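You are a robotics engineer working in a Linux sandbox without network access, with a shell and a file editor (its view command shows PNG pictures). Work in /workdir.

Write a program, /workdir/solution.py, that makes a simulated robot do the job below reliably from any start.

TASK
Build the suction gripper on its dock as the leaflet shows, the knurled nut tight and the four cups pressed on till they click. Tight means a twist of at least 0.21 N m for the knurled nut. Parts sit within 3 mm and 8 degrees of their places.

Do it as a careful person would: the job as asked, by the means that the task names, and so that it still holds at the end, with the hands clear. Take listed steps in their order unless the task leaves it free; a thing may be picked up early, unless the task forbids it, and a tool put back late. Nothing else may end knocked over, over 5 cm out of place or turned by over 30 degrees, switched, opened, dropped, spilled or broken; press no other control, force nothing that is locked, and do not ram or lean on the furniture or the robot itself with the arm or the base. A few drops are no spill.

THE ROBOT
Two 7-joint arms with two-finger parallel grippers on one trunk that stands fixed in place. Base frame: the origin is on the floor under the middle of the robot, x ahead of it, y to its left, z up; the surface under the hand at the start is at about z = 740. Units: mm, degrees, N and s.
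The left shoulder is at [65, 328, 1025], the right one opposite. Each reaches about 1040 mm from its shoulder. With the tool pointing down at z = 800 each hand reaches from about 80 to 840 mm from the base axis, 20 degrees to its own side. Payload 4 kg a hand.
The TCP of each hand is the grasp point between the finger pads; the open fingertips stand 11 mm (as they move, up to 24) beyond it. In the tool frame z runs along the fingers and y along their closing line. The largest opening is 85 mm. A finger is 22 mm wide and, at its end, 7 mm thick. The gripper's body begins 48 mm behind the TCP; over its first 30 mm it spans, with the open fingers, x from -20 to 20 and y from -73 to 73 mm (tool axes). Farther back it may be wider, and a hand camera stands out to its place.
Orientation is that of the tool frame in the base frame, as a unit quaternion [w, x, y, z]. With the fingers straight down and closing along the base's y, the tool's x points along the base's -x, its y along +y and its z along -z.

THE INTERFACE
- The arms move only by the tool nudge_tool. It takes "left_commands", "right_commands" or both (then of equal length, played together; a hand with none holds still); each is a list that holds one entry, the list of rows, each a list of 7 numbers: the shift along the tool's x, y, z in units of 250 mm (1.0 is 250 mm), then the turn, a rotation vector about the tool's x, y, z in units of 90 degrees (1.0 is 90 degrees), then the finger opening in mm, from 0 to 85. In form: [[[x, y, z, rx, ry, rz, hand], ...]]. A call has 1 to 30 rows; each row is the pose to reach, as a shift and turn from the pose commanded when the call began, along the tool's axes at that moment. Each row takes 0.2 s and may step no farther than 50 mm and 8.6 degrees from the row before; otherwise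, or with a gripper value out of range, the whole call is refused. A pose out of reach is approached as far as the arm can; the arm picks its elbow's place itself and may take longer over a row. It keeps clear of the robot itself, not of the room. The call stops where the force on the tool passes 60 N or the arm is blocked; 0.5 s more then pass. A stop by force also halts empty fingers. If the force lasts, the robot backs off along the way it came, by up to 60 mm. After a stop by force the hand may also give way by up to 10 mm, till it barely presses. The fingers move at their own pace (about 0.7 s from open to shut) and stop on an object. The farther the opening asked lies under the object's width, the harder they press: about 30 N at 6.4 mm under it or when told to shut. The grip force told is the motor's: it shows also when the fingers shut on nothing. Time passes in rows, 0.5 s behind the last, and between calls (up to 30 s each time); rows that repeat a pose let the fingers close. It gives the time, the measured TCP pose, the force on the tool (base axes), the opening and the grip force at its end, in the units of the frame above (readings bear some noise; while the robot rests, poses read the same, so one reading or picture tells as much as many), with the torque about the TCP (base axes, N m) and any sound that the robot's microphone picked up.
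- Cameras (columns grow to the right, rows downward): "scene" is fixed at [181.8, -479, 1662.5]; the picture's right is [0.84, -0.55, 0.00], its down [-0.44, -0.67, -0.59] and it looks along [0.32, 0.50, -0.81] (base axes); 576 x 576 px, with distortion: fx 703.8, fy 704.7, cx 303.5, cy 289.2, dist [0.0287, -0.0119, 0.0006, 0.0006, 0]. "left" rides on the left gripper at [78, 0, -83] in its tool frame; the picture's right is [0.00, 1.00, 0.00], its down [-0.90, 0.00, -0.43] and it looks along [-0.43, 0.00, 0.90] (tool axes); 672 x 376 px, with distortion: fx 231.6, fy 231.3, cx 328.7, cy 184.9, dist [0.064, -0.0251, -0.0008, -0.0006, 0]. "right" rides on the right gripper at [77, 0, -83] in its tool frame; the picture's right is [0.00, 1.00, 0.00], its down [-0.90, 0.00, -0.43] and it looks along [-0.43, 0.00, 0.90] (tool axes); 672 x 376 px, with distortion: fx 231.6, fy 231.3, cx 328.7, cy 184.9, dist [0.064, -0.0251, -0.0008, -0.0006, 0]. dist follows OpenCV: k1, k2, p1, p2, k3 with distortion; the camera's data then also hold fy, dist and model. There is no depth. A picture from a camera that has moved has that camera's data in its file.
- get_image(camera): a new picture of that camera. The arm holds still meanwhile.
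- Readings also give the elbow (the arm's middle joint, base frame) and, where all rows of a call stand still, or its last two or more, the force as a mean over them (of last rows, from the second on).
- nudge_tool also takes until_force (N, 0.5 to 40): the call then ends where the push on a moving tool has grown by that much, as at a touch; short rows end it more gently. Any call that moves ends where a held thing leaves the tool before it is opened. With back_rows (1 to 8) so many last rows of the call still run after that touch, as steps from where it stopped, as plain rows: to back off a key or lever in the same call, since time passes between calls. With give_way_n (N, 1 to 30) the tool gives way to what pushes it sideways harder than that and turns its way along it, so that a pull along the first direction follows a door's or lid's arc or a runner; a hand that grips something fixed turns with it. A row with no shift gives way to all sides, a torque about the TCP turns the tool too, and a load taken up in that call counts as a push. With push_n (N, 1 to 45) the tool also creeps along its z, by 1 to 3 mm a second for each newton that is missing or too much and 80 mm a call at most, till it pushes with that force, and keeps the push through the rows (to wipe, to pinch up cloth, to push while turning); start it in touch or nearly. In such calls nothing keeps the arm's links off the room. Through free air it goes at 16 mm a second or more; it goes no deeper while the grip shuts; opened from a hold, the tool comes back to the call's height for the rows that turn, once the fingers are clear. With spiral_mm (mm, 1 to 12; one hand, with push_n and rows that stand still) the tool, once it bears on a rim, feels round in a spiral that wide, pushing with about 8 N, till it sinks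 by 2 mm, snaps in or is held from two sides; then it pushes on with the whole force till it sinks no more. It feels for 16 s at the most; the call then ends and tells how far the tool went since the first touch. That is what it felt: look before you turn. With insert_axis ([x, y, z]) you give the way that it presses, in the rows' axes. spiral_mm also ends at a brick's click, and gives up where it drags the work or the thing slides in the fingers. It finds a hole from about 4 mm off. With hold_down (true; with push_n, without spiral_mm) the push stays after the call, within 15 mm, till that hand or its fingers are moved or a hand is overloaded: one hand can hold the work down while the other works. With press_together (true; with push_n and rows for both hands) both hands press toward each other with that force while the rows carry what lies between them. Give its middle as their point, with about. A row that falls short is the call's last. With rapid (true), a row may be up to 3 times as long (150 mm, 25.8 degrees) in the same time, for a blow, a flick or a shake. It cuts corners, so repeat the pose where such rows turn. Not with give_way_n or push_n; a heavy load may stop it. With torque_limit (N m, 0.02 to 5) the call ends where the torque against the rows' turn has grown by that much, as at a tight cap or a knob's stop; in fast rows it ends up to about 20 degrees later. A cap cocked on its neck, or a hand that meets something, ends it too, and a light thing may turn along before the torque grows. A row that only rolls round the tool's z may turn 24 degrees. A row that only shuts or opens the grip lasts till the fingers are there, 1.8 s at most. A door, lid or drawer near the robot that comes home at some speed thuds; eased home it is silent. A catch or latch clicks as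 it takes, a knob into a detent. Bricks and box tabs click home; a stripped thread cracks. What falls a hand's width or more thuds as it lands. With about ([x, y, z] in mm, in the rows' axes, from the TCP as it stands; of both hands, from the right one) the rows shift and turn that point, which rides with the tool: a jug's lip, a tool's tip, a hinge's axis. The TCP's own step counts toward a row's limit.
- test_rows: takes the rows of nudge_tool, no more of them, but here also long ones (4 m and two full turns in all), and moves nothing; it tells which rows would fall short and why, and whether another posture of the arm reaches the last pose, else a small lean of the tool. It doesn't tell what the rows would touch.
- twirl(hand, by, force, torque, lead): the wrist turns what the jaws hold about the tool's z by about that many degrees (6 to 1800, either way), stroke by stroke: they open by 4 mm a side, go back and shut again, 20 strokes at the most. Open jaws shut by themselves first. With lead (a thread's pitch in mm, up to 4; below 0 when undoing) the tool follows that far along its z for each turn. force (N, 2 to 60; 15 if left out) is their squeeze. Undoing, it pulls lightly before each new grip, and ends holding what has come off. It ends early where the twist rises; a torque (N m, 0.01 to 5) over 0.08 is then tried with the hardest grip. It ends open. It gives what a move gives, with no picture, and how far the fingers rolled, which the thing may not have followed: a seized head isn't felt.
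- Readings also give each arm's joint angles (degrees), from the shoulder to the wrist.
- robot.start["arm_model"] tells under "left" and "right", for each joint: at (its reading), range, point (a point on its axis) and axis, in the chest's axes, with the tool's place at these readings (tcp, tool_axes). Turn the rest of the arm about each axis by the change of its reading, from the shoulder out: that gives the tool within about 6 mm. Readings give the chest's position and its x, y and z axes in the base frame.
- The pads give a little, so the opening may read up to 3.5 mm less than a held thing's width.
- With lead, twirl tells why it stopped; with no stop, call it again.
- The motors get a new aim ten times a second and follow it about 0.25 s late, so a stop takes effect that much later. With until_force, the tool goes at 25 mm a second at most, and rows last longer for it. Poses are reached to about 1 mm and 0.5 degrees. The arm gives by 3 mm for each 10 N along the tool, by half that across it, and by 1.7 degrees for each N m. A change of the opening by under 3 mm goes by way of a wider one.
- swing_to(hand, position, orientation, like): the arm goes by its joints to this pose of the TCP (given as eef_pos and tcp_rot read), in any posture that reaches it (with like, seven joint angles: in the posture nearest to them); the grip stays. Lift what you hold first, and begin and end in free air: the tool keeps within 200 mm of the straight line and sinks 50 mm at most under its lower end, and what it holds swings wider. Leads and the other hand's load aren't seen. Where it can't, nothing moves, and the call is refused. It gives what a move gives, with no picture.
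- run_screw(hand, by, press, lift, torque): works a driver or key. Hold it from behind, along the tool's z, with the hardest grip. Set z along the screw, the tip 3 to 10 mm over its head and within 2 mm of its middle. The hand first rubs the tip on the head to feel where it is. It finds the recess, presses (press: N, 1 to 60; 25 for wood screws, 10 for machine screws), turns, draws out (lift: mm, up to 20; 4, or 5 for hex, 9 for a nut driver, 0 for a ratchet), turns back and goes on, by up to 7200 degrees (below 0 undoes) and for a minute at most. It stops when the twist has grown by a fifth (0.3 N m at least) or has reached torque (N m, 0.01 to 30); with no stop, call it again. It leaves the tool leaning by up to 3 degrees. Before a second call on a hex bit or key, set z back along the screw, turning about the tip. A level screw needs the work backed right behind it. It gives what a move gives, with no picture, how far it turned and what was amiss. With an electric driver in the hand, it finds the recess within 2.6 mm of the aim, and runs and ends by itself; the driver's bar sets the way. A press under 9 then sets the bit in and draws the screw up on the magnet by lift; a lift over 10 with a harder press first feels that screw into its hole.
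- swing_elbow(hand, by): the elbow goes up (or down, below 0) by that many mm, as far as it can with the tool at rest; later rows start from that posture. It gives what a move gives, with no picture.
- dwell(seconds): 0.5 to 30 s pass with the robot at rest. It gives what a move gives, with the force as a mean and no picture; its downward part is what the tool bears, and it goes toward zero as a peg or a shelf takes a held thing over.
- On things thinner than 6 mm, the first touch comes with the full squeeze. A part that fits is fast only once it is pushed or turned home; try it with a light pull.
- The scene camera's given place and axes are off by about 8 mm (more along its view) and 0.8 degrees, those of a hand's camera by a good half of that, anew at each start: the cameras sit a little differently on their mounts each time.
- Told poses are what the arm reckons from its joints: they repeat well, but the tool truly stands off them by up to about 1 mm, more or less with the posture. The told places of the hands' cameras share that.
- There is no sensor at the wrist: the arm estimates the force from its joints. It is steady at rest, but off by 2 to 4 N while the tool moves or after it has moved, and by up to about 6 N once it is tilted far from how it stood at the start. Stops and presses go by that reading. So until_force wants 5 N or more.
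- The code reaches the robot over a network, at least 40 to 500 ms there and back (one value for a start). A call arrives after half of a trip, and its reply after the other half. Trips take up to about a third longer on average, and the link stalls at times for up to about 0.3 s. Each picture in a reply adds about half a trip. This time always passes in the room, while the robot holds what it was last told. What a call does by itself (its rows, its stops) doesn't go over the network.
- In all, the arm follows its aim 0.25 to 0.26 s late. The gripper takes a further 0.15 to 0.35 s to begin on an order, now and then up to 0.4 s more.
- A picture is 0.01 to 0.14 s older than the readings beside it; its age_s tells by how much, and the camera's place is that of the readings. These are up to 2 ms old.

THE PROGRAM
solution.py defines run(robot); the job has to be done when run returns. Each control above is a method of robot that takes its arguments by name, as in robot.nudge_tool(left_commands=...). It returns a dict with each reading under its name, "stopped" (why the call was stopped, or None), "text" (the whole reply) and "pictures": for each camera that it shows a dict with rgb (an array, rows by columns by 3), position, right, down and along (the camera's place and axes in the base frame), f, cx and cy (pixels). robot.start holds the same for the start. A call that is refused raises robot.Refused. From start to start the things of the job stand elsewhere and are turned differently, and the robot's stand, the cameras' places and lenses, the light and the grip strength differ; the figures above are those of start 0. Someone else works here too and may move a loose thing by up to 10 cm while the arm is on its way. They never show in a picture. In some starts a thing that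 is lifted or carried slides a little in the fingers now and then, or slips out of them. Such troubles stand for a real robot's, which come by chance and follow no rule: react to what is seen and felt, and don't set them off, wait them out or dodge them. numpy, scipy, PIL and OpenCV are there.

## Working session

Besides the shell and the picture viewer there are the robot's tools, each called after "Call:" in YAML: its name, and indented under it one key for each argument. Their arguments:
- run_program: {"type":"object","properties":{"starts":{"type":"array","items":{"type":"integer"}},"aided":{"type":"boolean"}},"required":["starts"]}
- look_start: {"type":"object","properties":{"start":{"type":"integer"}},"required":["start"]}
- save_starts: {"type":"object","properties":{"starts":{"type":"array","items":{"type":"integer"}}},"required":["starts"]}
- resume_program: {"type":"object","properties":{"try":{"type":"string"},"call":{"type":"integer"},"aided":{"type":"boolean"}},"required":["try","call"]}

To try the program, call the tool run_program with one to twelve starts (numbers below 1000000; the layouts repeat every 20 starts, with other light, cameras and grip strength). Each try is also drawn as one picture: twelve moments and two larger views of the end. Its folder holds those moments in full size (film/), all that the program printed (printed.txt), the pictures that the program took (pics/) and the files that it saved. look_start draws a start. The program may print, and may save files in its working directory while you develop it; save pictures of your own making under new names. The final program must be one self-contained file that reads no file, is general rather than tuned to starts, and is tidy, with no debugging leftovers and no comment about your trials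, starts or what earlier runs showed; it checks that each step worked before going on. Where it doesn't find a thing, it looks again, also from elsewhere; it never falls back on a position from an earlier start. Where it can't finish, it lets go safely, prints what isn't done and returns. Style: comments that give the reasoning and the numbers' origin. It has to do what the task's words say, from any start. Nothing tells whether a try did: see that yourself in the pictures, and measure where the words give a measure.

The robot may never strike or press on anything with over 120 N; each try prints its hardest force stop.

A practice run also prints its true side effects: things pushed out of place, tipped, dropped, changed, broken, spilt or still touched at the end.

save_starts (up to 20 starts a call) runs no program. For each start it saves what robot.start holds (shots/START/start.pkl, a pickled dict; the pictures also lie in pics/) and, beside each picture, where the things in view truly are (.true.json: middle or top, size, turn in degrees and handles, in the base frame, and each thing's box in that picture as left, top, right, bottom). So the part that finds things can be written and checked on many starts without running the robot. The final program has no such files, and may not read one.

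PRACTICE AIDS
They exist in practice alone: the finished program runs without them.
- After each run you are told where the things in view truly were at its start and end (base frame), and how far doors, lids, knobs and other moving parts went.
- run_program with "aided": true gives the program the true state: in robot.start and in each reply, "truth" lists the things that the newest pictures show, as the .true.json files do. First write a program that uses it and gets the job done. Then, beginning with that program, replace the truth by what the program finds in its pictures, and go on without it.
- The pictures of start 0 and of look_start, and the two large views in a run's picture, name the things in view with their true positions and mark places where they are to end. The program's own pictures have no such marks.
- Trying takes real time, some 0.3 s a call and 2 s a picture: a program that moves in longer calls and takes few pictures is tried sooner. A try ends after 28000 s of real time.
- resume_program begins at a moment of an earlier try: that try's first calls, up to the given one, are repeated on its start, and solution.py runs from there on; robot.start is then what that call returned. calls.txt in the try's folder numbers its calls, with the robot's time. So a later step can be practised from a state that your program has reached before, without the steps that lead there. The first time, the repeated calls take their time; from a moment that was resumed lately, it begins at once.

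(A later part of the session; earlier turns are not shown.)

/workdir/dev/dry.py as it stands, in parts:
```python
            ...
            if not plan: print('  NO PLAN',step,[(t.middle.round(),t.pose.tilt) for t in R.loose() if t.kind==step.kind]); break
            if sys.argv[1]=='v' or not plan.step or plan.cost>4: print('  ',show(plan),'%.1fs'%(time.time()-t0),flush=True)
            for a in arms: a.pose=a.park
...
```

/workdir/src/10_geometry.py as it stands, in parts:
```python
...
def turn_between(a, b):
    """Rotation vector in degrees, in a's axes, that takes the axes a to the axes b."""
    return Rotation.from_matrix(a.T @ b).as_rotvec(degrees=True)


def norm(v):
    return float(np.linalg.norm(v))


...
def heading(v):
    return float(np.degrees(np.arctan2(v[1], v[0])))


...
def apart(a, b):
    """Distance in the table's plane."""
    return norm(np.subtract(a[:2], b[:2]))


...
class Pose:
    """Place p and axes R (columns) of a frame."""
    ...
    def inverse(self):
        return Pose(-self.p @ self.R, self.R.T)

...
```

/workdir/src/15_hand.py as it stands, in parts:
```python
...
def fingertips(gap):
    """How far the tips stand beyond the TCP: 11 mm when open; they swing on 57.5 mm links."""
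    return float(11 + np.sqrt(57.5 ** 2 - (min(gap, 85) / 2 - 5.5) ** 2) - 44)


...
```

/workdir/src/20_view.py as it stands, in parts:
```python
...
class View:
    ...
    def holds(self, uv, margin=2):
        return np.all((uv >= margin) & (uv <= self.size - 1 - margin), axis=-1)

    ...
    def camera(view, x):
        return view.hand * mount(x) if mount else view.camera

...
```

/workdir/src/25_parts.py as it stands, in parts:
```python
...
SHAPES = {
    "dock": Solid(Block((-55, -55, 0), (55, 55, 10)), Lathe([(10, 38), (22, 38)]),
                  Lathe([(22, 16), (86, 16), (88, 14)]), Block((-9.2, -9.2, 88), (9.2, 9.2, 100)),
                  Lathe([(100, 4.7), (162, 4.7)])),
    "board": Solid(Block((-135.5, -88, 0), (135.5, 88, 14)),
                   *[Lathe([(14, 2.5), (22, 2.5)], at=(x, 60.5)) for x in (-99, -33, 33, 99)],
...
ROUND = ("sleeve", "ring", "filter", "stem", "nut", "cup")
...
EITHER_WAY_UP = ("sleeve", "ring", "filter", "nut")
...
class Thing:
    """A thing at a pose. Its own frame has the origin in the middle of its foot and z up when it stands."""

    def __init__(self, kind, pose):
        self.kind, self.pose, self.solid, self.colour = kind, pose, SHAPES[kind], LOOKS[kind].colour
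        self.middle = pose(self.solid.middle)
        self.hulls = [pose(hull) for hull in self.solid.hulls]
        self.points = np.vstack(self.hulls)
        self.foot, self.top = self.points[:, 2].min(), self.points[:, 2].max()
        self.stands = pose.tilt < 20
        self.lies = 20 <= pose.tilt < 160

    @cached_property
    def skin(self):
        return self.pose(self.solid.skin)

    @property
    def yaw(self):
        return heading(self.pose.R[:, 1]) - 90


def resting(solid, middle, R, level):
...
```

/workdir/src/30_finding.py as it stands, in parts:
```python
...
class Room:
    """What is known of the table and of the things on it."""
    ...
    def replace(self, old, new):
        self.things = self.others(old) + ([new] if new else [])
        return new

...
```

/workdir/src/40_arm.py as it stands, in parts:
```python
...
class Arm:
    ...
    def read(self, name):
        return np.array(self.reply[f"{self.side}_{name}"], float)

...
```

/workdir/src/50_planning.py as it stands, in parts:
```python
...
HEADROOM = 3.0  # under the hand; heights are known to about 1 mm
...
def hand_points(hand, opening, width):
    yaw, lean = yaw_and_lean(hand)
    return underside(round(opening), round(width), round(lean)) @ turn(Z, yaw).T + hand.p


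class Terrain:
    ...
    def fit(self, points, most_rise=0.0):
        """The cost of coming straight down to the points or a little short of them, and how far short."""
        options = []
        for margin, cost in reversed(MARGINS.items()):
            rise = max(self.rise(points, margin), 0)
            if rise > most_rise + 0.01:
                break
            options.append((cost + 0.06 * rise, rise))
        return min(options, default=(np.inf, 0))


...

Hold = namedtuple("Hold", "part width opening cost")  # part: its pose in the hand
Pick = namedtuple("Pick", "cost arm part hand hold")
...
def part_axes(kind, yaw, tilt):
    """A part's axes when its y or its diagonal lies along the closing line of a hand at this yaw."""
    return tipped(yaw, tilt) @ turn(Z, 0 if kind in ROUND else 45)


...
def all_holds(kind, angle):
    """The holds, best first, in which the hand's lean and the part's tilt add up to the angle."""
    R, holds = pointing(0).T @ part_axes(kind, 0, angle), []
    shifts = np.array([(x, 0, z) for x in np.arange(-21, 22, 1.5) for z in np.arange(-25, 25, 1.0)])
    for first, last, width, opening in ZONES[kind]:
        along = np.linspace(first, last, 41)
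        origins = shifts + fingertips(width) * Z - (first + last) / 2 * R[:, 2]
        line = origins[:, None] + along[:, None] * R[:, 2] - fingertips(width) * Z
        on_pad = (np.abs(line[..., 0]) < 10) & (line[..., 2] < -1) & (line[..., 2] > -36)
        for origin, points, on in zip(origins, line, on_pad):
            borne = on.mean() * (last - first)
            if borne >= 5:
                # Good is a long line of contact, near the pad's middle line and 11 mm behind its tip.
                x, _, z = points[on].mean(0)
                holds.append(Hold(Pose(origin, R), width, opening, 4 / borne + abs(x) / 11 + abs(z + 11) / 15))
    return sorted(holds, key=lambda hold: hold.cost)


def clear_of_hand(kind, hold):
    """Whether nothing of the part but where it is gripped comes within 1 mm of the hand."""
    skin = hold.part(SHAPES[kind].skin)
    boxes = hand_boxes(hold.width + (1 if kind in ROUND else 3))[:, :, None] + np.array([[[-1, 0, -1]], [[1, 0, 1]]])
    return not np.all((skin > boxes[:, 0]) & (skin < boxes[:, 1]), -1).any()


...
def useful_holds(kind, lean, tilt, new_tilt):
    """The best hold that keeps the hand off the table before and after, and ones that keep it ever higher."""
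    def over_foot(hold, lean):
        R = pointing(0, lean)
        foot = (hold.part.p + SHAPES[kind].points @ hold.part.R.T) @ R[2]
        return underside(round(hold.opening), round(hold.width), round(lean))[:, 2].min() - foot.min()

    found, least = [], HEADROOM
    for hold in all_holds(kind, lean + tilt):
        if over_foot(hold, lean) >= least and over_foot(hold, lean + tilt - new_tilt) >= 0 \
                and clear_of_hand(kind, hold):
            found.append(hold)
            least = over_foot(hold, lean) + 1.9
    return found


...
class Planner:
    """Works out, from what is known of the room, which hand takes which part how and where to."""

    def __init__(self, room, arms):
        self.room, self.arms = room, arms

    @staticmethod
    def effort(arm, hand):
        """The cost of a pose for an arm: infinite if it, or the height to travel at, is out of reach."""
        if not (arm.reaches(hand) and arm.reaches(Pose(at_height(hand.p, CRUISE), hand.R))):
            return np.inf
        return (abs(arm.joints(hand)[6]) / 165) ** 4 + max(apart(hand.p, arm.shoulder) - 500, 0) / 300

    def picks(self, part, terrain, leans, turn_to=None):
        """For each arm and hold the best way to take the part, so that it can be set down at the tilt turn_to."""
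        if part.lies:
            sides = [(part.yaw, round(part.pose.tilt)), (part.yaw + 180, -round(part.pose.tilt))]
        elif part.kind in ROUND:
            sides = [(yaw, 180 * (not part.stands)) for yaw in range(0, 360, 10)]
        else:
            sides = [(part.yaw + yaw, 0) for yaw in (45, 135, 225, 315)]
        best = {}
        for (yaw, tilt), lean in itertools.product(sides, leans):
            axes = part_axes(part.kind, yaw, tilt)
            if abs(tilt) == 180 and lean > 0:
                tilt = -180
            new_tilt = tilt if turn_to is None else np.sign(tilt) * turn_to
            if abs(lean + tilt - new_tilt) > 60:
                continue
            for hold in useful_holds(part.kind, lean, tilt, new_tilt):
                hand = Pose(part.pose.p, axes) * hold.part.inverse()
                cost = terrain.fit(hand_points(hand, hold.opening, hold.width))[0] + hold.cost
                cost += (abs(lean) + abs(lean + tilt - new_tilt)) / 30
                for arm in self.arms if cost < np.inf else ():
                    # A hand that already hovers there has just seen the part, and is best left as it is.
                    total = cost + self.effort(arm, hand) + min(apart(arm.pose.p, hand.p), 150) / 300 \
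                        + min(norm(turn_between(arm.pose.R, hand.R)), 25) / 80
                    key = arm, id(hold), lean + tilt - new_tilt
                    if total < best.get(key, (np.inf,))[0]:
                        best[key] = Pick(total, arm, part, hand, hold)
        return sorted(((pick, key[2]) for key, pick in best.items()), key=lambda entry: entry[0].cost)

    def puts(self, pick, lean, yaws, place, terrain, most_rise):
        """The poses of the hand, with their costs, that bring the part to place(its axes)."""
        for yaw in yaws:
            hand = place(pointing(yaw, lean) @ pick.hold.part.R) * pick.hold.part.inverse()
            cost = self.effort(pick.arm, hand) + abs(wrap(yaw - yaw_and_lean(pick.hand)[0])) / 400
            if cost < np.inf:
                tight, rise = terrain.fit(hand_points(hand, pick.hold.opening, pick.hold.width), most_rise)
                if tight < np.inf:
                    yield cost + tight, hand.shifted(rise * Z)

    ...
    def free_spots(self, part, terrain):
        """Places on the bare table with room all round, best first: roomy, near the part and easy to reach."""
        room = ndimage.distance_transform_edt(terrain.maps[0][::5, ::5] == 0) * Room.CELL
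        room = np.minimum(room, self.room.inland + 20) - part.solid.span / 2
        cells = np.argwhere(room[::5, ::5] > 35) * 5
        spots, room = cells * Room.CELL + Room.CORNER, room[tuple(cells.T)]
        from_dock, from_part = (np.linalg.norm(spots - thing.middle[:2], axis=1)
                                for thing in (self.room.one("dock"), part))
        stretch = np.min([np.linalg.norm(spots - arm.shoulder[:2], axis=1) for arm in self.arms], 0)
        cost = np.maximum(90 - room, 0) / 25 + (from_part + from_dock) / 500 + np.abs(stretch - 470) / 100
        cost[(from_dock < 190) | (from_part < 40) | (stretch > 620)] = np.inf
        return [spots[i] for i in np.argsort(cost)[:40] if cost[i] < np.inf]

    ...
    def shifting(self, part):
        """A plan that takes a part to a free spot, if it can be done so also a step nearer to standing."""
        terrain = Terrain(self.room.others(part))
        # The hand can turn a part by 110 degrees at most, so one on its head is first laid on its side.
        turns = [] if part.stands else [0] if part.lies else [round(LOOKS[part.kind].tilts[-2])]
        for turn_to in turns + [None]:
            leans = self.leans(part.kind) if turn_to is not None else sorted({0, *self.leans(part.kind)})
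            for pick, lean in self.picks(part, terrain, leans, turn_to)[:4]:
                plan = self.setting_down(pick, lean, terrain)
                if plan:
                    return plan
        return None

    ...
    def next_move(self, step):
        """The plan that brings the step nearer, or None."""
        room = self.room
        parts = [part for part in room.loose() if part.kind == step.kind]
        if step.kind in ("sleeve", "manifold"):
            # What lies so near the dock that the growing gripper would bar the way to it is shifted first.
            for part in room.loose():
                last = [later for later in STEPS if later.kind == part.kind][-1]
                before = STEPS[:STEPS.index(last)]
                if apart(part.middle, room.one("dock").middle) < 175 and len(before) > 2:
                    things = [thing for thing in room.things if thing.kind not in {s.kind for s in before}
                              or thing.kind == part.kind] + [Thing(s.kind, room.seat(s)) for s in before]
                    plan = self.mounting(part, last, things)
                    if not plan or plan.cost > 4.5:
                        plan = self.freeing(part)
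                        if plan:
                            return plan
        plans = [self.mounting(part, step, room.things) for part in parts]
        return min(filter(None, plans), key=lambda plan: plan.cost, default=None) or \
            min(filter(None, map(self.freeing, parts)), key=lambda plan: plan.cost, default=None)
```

```bash
cd /workdir && sed -i 's/cost + 0.06 \* rise/cost + 0.08 * rise/; s/if not plan or plan.cost > 4.5:/if not plan or plan.pick.cost > 3.5:/' src/50_planning.py && sed -i 's/plan.cost>4:/plan.pick.cost>3.3:/' dev/dry.py && export OMP_NUM_THREADS=1; (python3 dev/dry.py q 1 2 3 4 5 6 7 8 9 > tmp/a.txt 2>&1 & python3 dev/dry.py q 10 11 12 13 14 15 16 17 18 19 > tmp/b.txt 2>&1; wait) ; cat tmp/a.txt tmp/b.txt
```

```text
start 1
   r filter [618. -87.] t0 c4.5/4.5 y-50 l-27 w16 tip11.3 -> [375.  75.] t0 +0.0 y-60 l-27 2.7s
   r cup [ 649. -132.] t0 c1.9/2.0 y20 l0 w41 tip21.8 -> [ 475. -550.] t0 +0.0 y20 l0 5.6s
   r stem [739. -70.] t0 c2.3/2.4 y20 l9 w14 tip19.1 -> [ 425. -275.] t0 +0.0 y60 l9 8.2s
   l cup [730.  15.] t0 c3.2/3.5 y0 l15 w41 tip22.1 -> [425. 300.] t0 +0.0 y-60 l15 4.0s
   r filter [ 738. -407.] t0 c3.4/5.2 y-20 l12 w16 tip11.3 -> +21.0 y-20 l12 0.5s
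  NO PLAN Step(kind='filter', port=3, seat=93, entry=120) [(array([653., -44., 749.]), 0.0)]
   r cup [ 462. -407.] t180 c5.0/5.9 y-140 l-45 w36 tip24.4 -> [400.   0.] t82 +0.0 y-60 l53 2.4s
   r cup [400.   0.] t82 c4.3/5.2 y-60 l-27 w41 tip26.4 -> [475. 125.] t0 +0.0 y-20 l55 0.1s
   t=46
start 2
   t=20
start 3
   t=25
start 4
   r stem [ 722. -380.] t102 c1.9/2.0 y1 l0 w23 tip13.9 -> [ 500. -500.] t102 +0.0 y40 l0 3.4s
   r stem [ 500. -500.] t102 c5.1/6.1 y40 l-45 w23 tip10.9 -> [ 450. -500.] t0 +1.3 y80 l57 0.1s
   r nut [774.   9.] t0 c4.0/4.7 y0 l21 w31 tip7.8 -> [525. 200.] t0 +0.0 y0 l21 2.9s
   r cup [ 421. -357.] t180 c5.0/6.4 y120 l-39 w36 tip24.8 -> [500. 200.] t82 +0.0 y0 l59 1.0s
   l cup [500. 200.] t82 c4.3/5.2 y0 l-27 w41 tip26.4 -> [525. 250.] t0 +0.0 y-100 l55 0.1s
   t=31
start 5
   r stem [486. -44.] t102 c5.6/6.7 y-91 l-45 w23 tip10.9 -> [350.  -0.] t0 +1.3 y160 l57 1.8s
   l filter [705.  17.] t0 c3.3/5.0 y0 l12 w16 tip11.3 -> +21.0 y0 l12 1.1s
   r filter [675. -70.] t0 c3.5/5.5 y10 l0 w16 tip9.0 -> +21.0 y40 l0 0.5s
   t=31
start 6
   l stem [425. 117.] t102 c3.3/3.3 y-84 l-9 w14 tip28.7 -> [375. 275.] t102 +0.0 y-80 l-9 0.9s
   l stem [375. 275.] t102 c5.5/6.3 y-80 l-45 w23 tip10.9 -> [475. 550.] t0 +1.3 y-80 l57 0.1s
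   t=23
start 7
   l stem [605.  28.] t0 c1.4/1.4 y20 l0 w14 tip17.0 -> [525. 250.] t0 +0.0 y20 l0 3.3s
   l nut [658.  58.] t0 c1.7/1.8 y20 l0 w31 tip3.3 -> [350.   0.] t0 +0.0 y20 l0 2.5s
   r cup [503. -42.] t66 c4.4/5.3 y-30 l-15 w41 tip30.9 -> [ 400. -100.] t0 +0.0 y-60 l51 1.7s
   t=30
start 8
   l stem [558.  48.] t0 c1.3/1.3 y-40 l0 w14 tip17.0 -> [525. 325.] t0 +0.0 y-40 l0 2.9s
   l stem [397.  63.] t0 c0.7/0.7 y-40 l0 w14 tip17.0 -> [500. 500.] t0 +0.0 y-40 l0 4.7s
   r filter [ 595. -351.] t0 c3.8/3.9 y90 l-9 w16 tip13.1 -> [ 550. -450.] t0 +0.0 y80 l-9 0.9s
   t=29
start 9
   l stem [615.  87.] t0 c1.4/1.4 y-20 l0 w14 tip17.0 -> [325.   0.] t0 +0.0 y-20 l0 2.3s
   r cup [538.  11.] t82 c5.9/6.6 y-93 l-45 w41 tip25.1 -> [350. 150.] t0 +0.0 y-20 l37 0.5s
   t=23
start 10
   l filter [615. 178.] t0 c2.1/2.2 y90 l0 w16 tip9.0 -> [525. 350.] t0 +0.0 y80 l0 2.3s
   l nut [710. 116.] t0 c4.9/4.9 y10 l3 w31 tip4.3 -> [425. 100.] t0 +0.0 y0 l3 1.1s
   l ring [829.  52.] t0 c4.4/5.1 y-20 l27 w54 tip8.2 -> [475. 225.] t0 +0.0 y-80 l27 4.0s
   r filter [ 758. -130.] t0 c3.5/5.8 y10 l12 w16 tip11.3 -> +21.0 y10 l12 0.8s
   r filter [ 783. -254.] t0 c3.3/5.6 y0 l12 w16 tip11.3 -> +21.0 y10 l12 0.3s
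   r cup [ 823. -215.] t0 c3.8/4.0 y40 l21 w41 tip22.5 -> [450. -75.] t0 +0.0 y0 l21 5.6s
   t=34
start 11
   r stem [ 508. -124.] t0 c1.0/1.0 y60 l0 w14 tip17.0 -> [275. -25.] t0 +0.0 y60 l0 6.3s
   r cup [ 555. -509.] t180 c5.0/5.8 y-160 l-45 w36 tip24.4 -> [ 475. -550.] t82 +0.0 y-140 l53 2.3s
   r cup [ 475. -550.] t82 c3.9/4.9 y-140 l-33 w41 tip25.5 -> [500. 150.] t0 +0.0 y140 l49 0.1s
   t=26
start 12
   l cup [507.  88.] t180 c5.6/6.8 y-160 l-39 w36 tip20.2 -> [400. -50.] t82 +1.3 y40 l59 0.3s
   l filter [665. 179.] t0 c1.7/1.7 y-10 l0 w16 tip3.0 -> [500. 475.] t0 +0.0 y0 l0 2.2s
   l filter [560. 110.] t0 c6.6/6.7 y-130 l-39 w16 tip17.2 -> [375. 150.] t0 +0.0 y-120 l-39 2.1s
   r filter [750. -45.] t0 c3.4/5.6 y10 l12 w16 tip11.3 -> +21.0 y10 l12 0.5s
   l stem [768.  77.] t0 c3.3/3.6 y-20 l12 w14 tip29.3 -> +0.0 y-20 l12 0.7s
   r cup [400. -50.] t82 c4.3/5.1 y40 l-33 w41 tip25.5 -> [400.   0.] t0 +0.0 y-40 l49 0.1s
   t=28
start 13
   r cup [ 556. -139.] t0 c1.6/1.6 y20 l0 w41 tip21.8 -> [ 400. -150.] t0 +0.0 y20 l0 4.6s
   r filter [ 634. -461.] t90 c1.8/1.9 y-88 l0 w16 tip9.0 -> [ 475. -550.] t90 +0.0 y-100 l0 1.7s
   r filter [ 733. -405.] t90 c2.0/2.5 y-0 l0 w16 tip9.0 -> [475. 125.] t90 +0.0 y40 l0 0.2s
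   r filter [ 475. -550.] t90 c6.5/6.6 y-100 l57 w16 tip7.4 -> [ 450. -500.] t0 +1.6 y-100 l-33 0.1s
   l filter [475. 125.] t90 c5.7/6.6 y40 l-51 w16 tip6.9 -> [500. 200.] t0 +3.0 y60 l39 0.0s
   t=28
start 14
   l cup [603. 172.] t82 c4.5/5.1 y89 l-45 w41 tip24.0 -> [500. 250.] t0 +0.0 y80 l37 1.2s
   r cup [ 670. -268.] t180 c5.3/6.3 y-140 l-45 w36 tip24.4 -> [300.   0.] t82 +0.0 y-60 l53 0.9s
   r cup [300.   0.] t82 c3.9/4.8 y-60 l-27 w41 tip26.4 -> [300. -50.] t0 +0.0 y-60 l55 0.2s
   t=26
start 15
   l cup [697.  48.] t0 c2.4/2.7 y-10 l3 w41 tip21.8 -> [ 450. -100.] t0 +0.0 y-20 l3 3.5s
   l stem [720. 125.] t0 c1.6/1.6 y-20 l3 w14 tip18.0 -> [450. 325.] t0 +0.0 y-20 l3 4.8s
   l nut [788. 153.] t0 c5.1/5.6 y-60 l21 w31 tip12.0 -> [425. 175.] t0 +0.0 y-80 l21 2.5s
   l cup [779. 197.] t0 c2.9/2.9 y-10 l9 w41 tip21.9 -> [425. 650.] t0 +0.0 y0 l9 5.2s
   l sleeve [803.  53.] t0 c3.2/3.5 y0 l21 w50 tip25.5 -> [400.  -0.] t0 +0.0 y20 l21 9.2s
   l filter [571. -99.] t0 c3.5/5.6 y0 l0 w16 tip9.0 -> +21.0 y-40 l0 0.5s
   r filter [797. -41.] t0 c3.7/3.9 y0 l21 w16 tip7.7 -> [400.   0.] t0 +0.0 y-20 l21 2.7s
   r filter [ 618. -253.] t0 c3.9/4.0 y90 l-9 w16 tip13.1 -> [ 475. -350.] t0 +0.0 y80 l-9 0.8s
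   l cup [511.  28.] t180 c5.1/6.0 y-180 l-45 w36 tip24.4 -> [450.  75.] t82 +0.0 y80 l53 0.6s
   l cup [450.  75.] t82 c3.9/4.5 y80 l-33 w41 tip25.5 -> [450.  25.] t0 +0.0 y80 l49 0.1s
   t=46
start 16
   l filter [455.  26.] t0 c1.3/1.4 y-90 l0 w16 tip3.0 -> [475. 450.] t0 +0.0 y-60 l0 1.1s
   l filter [415. 156.] t0 c2.1/2.1 y-10 l0 w16 tip9.0 -> [450. 575.] t0 +0.0 y0 l0 1.2s
   r filter [ 396. -234.] t90 c1.4/1.6 y0 l0 w16 tip9.0 -> [ 525. -400.] t90 +0.0 y60 l0 0.1s
   r filter [ 525. -400.] t90 c5.9/6.2 y-120 l51 w16 tip6.9 -> [ 475. -400.] t0 +3.0 y-120 l-39 0.0s
   l nut [287.  -2.] t0 c1.6/1.6 y-40 l-3 w31 tip4.3 -> [525. 300.] t0 +0.0 y-40 l-3 0.8s
   r cup [234.   4.] t82 c2.2/2.2 y7 l-15 w36 tip22.2 -> [300.   0.] t82 +0.0 y0 l-15 2.5s
   r cup [300.   0.] t82 c0.7/0.8 y0 l-0 w36 tip19.4 -> [300.  50.] t82 +0.0 y-20 l-0 0.4s
   r cup [300.  50.] t82 c0.6/0.6 y-20 l-0 w36 tip19.4 -> [300.   0.] t82 +0.0 y-20 l-0 0.4s
   r cup [300.   0.] t82 c0.6/0.6 y-20 l-0 w36 tip19.4 -> [300.  50.] t82 +0.0 y-20 l-0 0.4s
   r cup [300.  50.] t82 c0.6/0.6 y-20 l-0 w36 tip19.4 -> [300.   0.] t82 +0.0 y-20 l-0 0.4s
   r cup [300.   0.] t82 c0.6/0.6 y-20 l-0 w36 tip19.4 -> [300.  50.] t82 +0.0 y-20 l-0 0.4s
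   r cup [300.  50.] t82 c0.6/0.6 y-20 l-0 w36 tip19.4 -> [300.   0.] t82 +0.0 y-20 l-0 0.4s
   r cup [300.   0.] t82 c0.6/0.6 y-20 l-0 w36 tip19.4 -> [300.  50.] t82 +0.0 y-20 l-0 0.4s
   r cup [300.  50.] t82 c0.6/0.6 y-20 l-0 w36 tip19.4 -> [300.   0.] t82 +0.0 y-20 l-0 0.4s
   r cup [300.   0.] t82 c0.6/0.6 y-20 l-0 w36 tip19.4 -> [300.  50.] t82 +0.0 y-20 l-0 0.4s
   r cup [300.  50.] t82 c0.6/0.6 y-20 l-0 w36 tip19.4 -> [300.   0.] t82 +0.0 y-20 l-0 0.4s
   r cup [300.   0.] t82 c0.6/0.6 y-20 l-0 w36 tip19.4 -> [300.  50.] t82 +0.0 y-20 l-0 0.4s
   r cup [300.  50.] t82 c0.6/0.6 y-20 l-0 w36 tip19.4 -> [300.   0.] t82 +0.0 y-20 l-0 0.4s
   r cup [300.   0.] t82 c0.6/0.6 y-20 l-0 w36 tip19.4 -> [300.  50.] t82 +0.0 y-20 l-0 0.4s
   t=23
start 17
   r filter [570. -17.] t0 c1.6/1.6 y20 l0 w16 tip3.0 -> [ 450. -500.] t0 +0.0 y20 l0 2.1s
   t=28
start 18
   l nut [614. 113.] t0 c1.8/1.9 y10 l0 w31 tip3.3 -> [525. 275.] t0 +0.0 y0 l0 1.9s
   l cup [514. 174.] t180 c4.8/5.5 y90 l-45 w36 tip24.4 -> [625. 450.] t82 +0.0 y100 l53 1.4s
   l cup [625. 450.] t82 c4.5/5.1 y100 l-51 w41 tip23.3 -> [525. 250.] t0 +0.0 y60 l31 0.1s
   t=20
start 19
   l filter [455.  13.] t0 c5.4/5.5 y-140 l-33 w16 tip12.3 -> [275.   0.] t0 +0.0 y-120 l-33 1.5s
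   l nut [398. 106.] t0 c1.5/1.6 y10 l0 w31 tip3.3 -> [525. 450.] t0 +0.0 y20 l0 2.3s
   r cup [516. -54.] t67 c4.3/4.6 y13 l9 w41 tip31.2 -> [300. 125.] t0 +0.0 y-80 l-58 2.5s
   t=25
```

```bash
cd /workdir && python3 - <<'E'
p='src/25_parts.py'; s=open(p).read()
s=s.replace('''        self.lies = 20 <= pose.tilt < 160
''','''        self.lies = 20 <= pose.tilt < 160
        self.yaw = heading(pose.axis) if self.lies else pose.yaw
        self.filled, self.merit = None, 0.0  # how well the pictures bore it out: see Room.refine
''')
s=s.replace('''
    @property
    def yaw(self):
        return heading(self.pose.R[:, 1]) - 90
''','')
open(p,'w').write(s)

p='src/50_planning.py'; s=open(p).read()
s=s.replace('Hold = namedtuple("Hold", "part width opening cost")  # part: its pose in the hand','Hold = namedtuple("Hold", "part contact width opening cost")  # part: its pose in the hand')
s=s.replace('''                x, _, z = points[on].mean(0)
                holds.append(Hold(Pose(origin, R), width, opening, 4 / borne + abs(x) / 11 + abs(z + 11) / 15))''','''                x, _, z = points[on].mean(0)
                holds.append(Hold(Pose(origin, R), np.array([x, 0, z + fingertips(width)]), width, opening,
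                                  4 / borne + abs(x) / 7 + abs(z + 11) / 15))''')
s=s.replace('''    """The best hold that keeps the hand off the table before and after, and ones that keep it ever higher."""''','''    """The best hold that keeps the hand off the table before and after, and others higher up or to a side."""''')
s=s.replace('''    found, least = [], HEADROOM
    for hold in all_holds(kind, lean + tilt):
        if over_foot(hold, lean) >= least and over_foot(hold, lean + tilt - new_tilt) >= 0 \\
                and clear_of_hand(kind, hold):
            found.append(hold)
            least = over_foot(hold, lean) + 1.9
    return found
''','''    found, least = [], {-1: HEADROOM, 0: HEADROOM, 1: HEADROOM}
    for hold in all_holds(kind, lean + tilt):
        side = int(np.clip(hold.contact[0] / 4, -1, 1))
        if over_foot(hold, lean) >= least[side] and over_foot(hold, lean + tilt - new_tilt) >= 0 \\
                and (kind in ROUND or not side) and clear_of_hand(kind, hold):
            found.append(hold)
            least[side] = over_foot(hold, lean) + max(1.9, SHAPES[kind].height / 15)
    return found
''')
a=s.index('    def picks('); b=s.index('    def puts(')
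s=s[:a]+'''    @staticmethod
    def sides(part):
        """The ways to come at a part: its origin, the hand's yaw, and the part's tilt towards the camera."""
        if part.lies:
            ends = [(part.pose.p, part.yaw)]
            if part.kind in EITHER_WAY_UP:
                ends.append((part.pose(part.solid.height * Z), part.yaw + 180))
            return [(origin, yaw + 90 - 90 * way, way * round(part.pose.tilt)) for origin, yaw in ends for way in (1, -1)]
        if part.kind in ROUND:
            return [(part.pose.p, yaw, 0 if part.stands else 180) for yaw in range(0, 360, 10)]
        return [(part.pose.p, part.yaw + yaw, 0) for yaw in (45, 135, 225, 315)]

    def picks(self, part, terrain, leans, turn_to=None):
        """Ways to take the part and then hold it at the tilt turn_to, best first, each with its lean by then."""
        options = []
        for (origin, yaw, tilt), lean in itertools.product(self.sides(part), leans):
            tilt = -180 if tilt == 180 and lean > 0 else tilt
            new_tilt = tilt if turn_to is None else np.sign(tilt) * turn_to
            new_lean, frame = lean + tilt - new_tilt, Pose(origin, part_axes(part.kind, yaw, tilt))
            for hold in useful_holds(part.kind, lean, tilt, new_tilt) if abs(new_lean) <= 60 else ():
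                options.append((hold.cost + (abs(lean) + abs(new_lean)) / 30, frame, hold, new_lean))
        best, bound = {}, np.inf
        for cost, frame, hold, new_lean in sorted(options, key=lambda option: option[0]):
            if cost > bound:
                break
            hand = frame * hold.part.inverse()
            cost += terrain.fit(hand_points(hand, hold.opening, hold.width))[0]
            for arm in self.arms if cost < bound else ():
                # A hand that already hovers there has just seen the part, and is best left as it is.
                total = (cost + self.effort(arm, hand) + min(apart(arm.pose.p, hand.p), 150) / 300
                         + min(norm(turn_between(arm.pose.R, hand.R)), 25) / 80)
                if total < best.get((arm, id(hold), new_lean), (np.inf,))[0]:
                    best[arm, id(hold), new_lean] = Pick(total, arm, part, hand, hold)
                    bound = min(bound, total + 1.0)
        return sorted(((pick, key[2]) for key, pick in best.items()), key=lambda entry: entry[0].cost)

'''+s[b:]
s=s.replace("self.room.inland + 20)","self.room.inland - 10)")
s=s.replace("turn_to)[:4]:","turn_to)[:8]:")
open(p,'w').write(s)
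E
export OMP_NUM_THREADS=1; (python3 dev/dry.py q 1 4 6 > tmp/a.txt 2>&1 & python3 dev/dry.py q 12 13 16 > tmp/b.txt 2>&1; wait) ; cat tmp/a.txt tmp/b.txt; python3 -m cProfile -s tottime dev/dry.py q 15 | head -40
```

```text
start 1
   r filter [653. -44.] t0 c2.9/3.1 y0 l0 w16 tip3.0 -> [400. 100.] t0 +0.0 y0 l0 2.6s
   r filter [618. -87.] t0 c3.6/3.6 y-50 l-9 w16 tip5.3 -> [ 425. -275.] t0 +0.0 y-40 l-9 2.6s
   r cup [ 462. -407.] t180 c5.0/6.1 y-140 l-45 w36 tip24.4 -> [475. 125.] t82 +0.0 y-20 l53 4.0s
   l cup [475. 125.] t82 c4.7/5.6 y-20 l-27 w41 tip26.4 -> [500. 175.] t0 +0.0 y-120 l55 0.1s
   t=47
start 4
   r stem [ 722. -380.] t102 c1.9/2.6 y1 l0 w23 tip13.9 -> [500. 200.] t102 +0.0 y40 l0 4.4s
   l stem [500. 200.] t102 c5.6/6.7 y40 l-45 w23 tip10.9 -> [525. 250.] t0 +1.3 y60 l57 0.0s
   r nut [774.   9.] t0 c4.0/4.7 y0 l21 w31 tip7.8 -> [525. 200.] t0 +0.0 y0 l21 3.0s
   r cup [ 421. -357.] t180 c5.0/6.4 y120 l-39 w36 tip24.8 -> [500. 200.] t82 +0.0 y0 l59 1.5s
   l cup [500. 200.] t82 c4.3/5.2 y0 l-27 w41 tip26.4 -> [525. 250.] t0 +0.0 y-100 l55 0.1s
   t=44
start 6
   l stem [425. 117.] t102 c2.8/2.8 y-84 l0 w14 tip30.4 -> [375. 275.] t102 +0.0 y-80 l0 2.6s
   l stem [375. 275.] t102 c5.6/6.4 y-80 l-45 w23 tip10.9 -> [475. 550.] t0 +1.3 y-80 l57 0.0s
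   t=32
start 12
   l cup [507.  88.] t180 c5.9/7.0 y-160 l-39 w36 tip19.6 -> [425. -50.] t82 +0.0 y40 l59 2.8s
   l filter [665. 179.] t0 c1.7/1.7 y-10 l0 w16 tip3.0 -> [500. 475.] t0 +0.0 y0 l0 4.0s
   l filter [560. 110.] t0 c6.5/6.6 y-130 l-39 w16 tip15.3 -> [450. 575.] t0 +0.0 y-100 l-39 2.7s
   r filter [ 763. -228.] t0 c3.3/5.6 y0 l12 w16 tip11.3 -> +21.0 y0 l12 2.2s
   r filter [750. -45.] t0 c3.4/5.6 y10 l12 w16 tip11.3 -> +21.0 y10 l12 1.2s
   l stem [768.  77.] t0 c3.4/3.6 y-20 l12 w14 tip18.2 -> +0.0 y-20 l12 0.7s
   r cup [425. -50.] t82 c4.3/5.1 y40 l-27 w41 tip26.4 -> [425.  25.] t0 +0.0 y-40 l55 0.1s
   t=41
start 13
   r cup [ 556. -139.] t0 c1.6/1.6 y20 l0 w41 tip21.8 -> [ 400. -150.] t0 +0.0 y20 l0 5.5s
   r filter [ 634. -461.] t90 c1.8/1.9 y-88 l0 w16 tip9.0 -> [ 475. -525.] t90 +0.0 y-100 l0 1.9s
   r filter [ 733. -405.] t90 c2.0/2.4 y-0 l0 w16 tip9.0 -> [475. 125.] t90 +0.0 y0 l0 0.2s
   r filter [ 475. -525.] t90 c6.1/7.0 y-100 l-51 w16 tip8.7 -> [ 425. -500.] t0 +1.3 y-120 l39 0.1s
   r filter [475. 125.] t90 c6.5/7.5 y-180 l-51 w16 tip8.7 -> [500. 200.] t0 +1.3 y120 l39 0.1s
   t=35
start 16
   l filter [455.  26.] t0 c1.3/1.4 y-90 l0 w16 tip3.0 -> [475. 450.] t0 +0.0 y-60 l0 1.3s
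   l filter [415. 156.] t0 c2.1/2.1 y-10 l0 w16 tip9.0 -> [450. 575.] t0 +0.0 y0 l0 1.7s
   r filter [ 396. -234.] t90 c1.4/1.5 y0 l0 w16 tip9.0 -> [ 525. -375.] t90 +0.0 y40 l0 0.4s
   r filter [ 525. -375.] t90 c5.7/6.4 y-140 l-51 w16 tip8.7 -> [ 575. -375.] t0 +1.3 y-100 l39 0.1s
   r cup [234.   4.] t82 c2.2/2.4 y7 l-15 w36 tip22.2 -> [325. -25.] t82 +0.0 y60 l-15 3.4s
   l cup [325. -25.] t82 c4.3/4.9 y-120 l-45 w41 tip24.0 -> [525. 300.] t0 +0.0 y-100 l37 0.2s
   t=40
start 15
   l cup [697.  48.] t0 c2.4/2.6 y-10 l3 w41 tip21.8 -> [450. -75.] t0 +0.0 y-20 l3 5.7s
   l stem [720. 125.] t0 c1.6/1.6 y-20 l3 w14 tip18.0 -> [475. 325.] t0 +0.0 y-20 l3 8.6s
   r nut [788. 153.] t0 c8.3/9.1 y70 l45 w31 tip13.7 -> [425.  25.] t0 +0.0 y140 l45 5.7s
   l cup [779. 197.] t0 c2.8/2.8 y0 l9 w41 tip21.9 -> [450. 175.] t0 +0.0 y0 l9 7.0s
   l sleeve [803.  53.] t0 c3.2/3.3 y0 l21 w50 tip25.5 -> [450. 625.] t0 +0.0 y0 l21 13.0s
   r filter [ 618. -253.] t0 c4.1/6.8 y-90 l12 w16 tip11.2 -> +21.1 y-10 l12 1.1s
   l filter [797. -41.] t0 c4.4/4.8 y-10 l27 w16 tip8.6 -> [525. 450.] t0 +0.0 y-40 l27 7.8s
   l cup [511.  28.] t180 c5.1/6.0 y-180 l-45 w36 tip24.4 -> [475.  50.] t82 +0.0 y80 l53 4.1s
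   l cup [475.  50.] t82 c3.9/4.7 y80 l-27 w41 tip26.4 -> [525. 325.] t0 +0.0 y80 l55 0.1s
   t=84
         34245545 function calls (34097084 primitive calls) in 85.217 seconds

   Ordered by: internal time

   ncalls  tottime  percall  cumtime  percall filename:lineno(function)
   279112   16.901    0.000   27.566    0.000 src:981(rise)
   359669    6.311    0.000    6.311    0.000 _methods.py:98(_clip)
   683368    5.617    0.000    5.617    0.000 {Rodrigues}
  1320820    4.611    0.000    4.611    0.000 {method 'reduce' of 'numpy.ufunc' objects}
   255288    4.333    0.000   11.907    0.000 src:854(joints)
   115166    3.912    0.000   12.803    0.000 src:27(turn_between)
    90942    3.682    0.000    5.856    0.000 src:964(hand_points)
   115166    2.642    0.000    5.403    0.000 numeric.py:2373(isclose)
   610414    1.684    0.000    1.684    0.000 src:41(heading)
   534814    1.617    0.000    2.978    0.000 _linalg.py:2623(norm)
   683368    1.408    0.000    8.445    0.000 src:23(turn)
       59    1.286    0.022   75.186    1.274 src:1096(picks)
      142    1.271    0.009    4.704    0.033 src:1023(all_holds)
   683368    1.220    0.000    7.037    0.000 src:18(turn_by)
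   381413    1.029    0.000    2.625    0.000 _methods.py:117(_mean)
   409807    1.025    0.000    1.025    0.000 {method 'astype' of 'numpy.ndarray' objects}
   206490    0.980    0.000   10.153    0.000 src:868(reaches)
     4925    0.934    0.000    2.124    0.000 src:157(inside)
    84669    0.919    0.000    8.493    0.000 src:1053(over_foot)
  1179864    0.908    0.000    0.908    0.000 {built-in method numpy.array}
      245    0.905    0.004    0.905    0.004 {dilate}
   473523    0.843    0.000    4.056    0.000 fromnumeric.py:89(_wrapreduction_any_all)
   118288    0.795    0.000    4.098    0.000 src:813(pointing)
   534766    0.684    0.000    3.744    0.000 src:32(norm)
```

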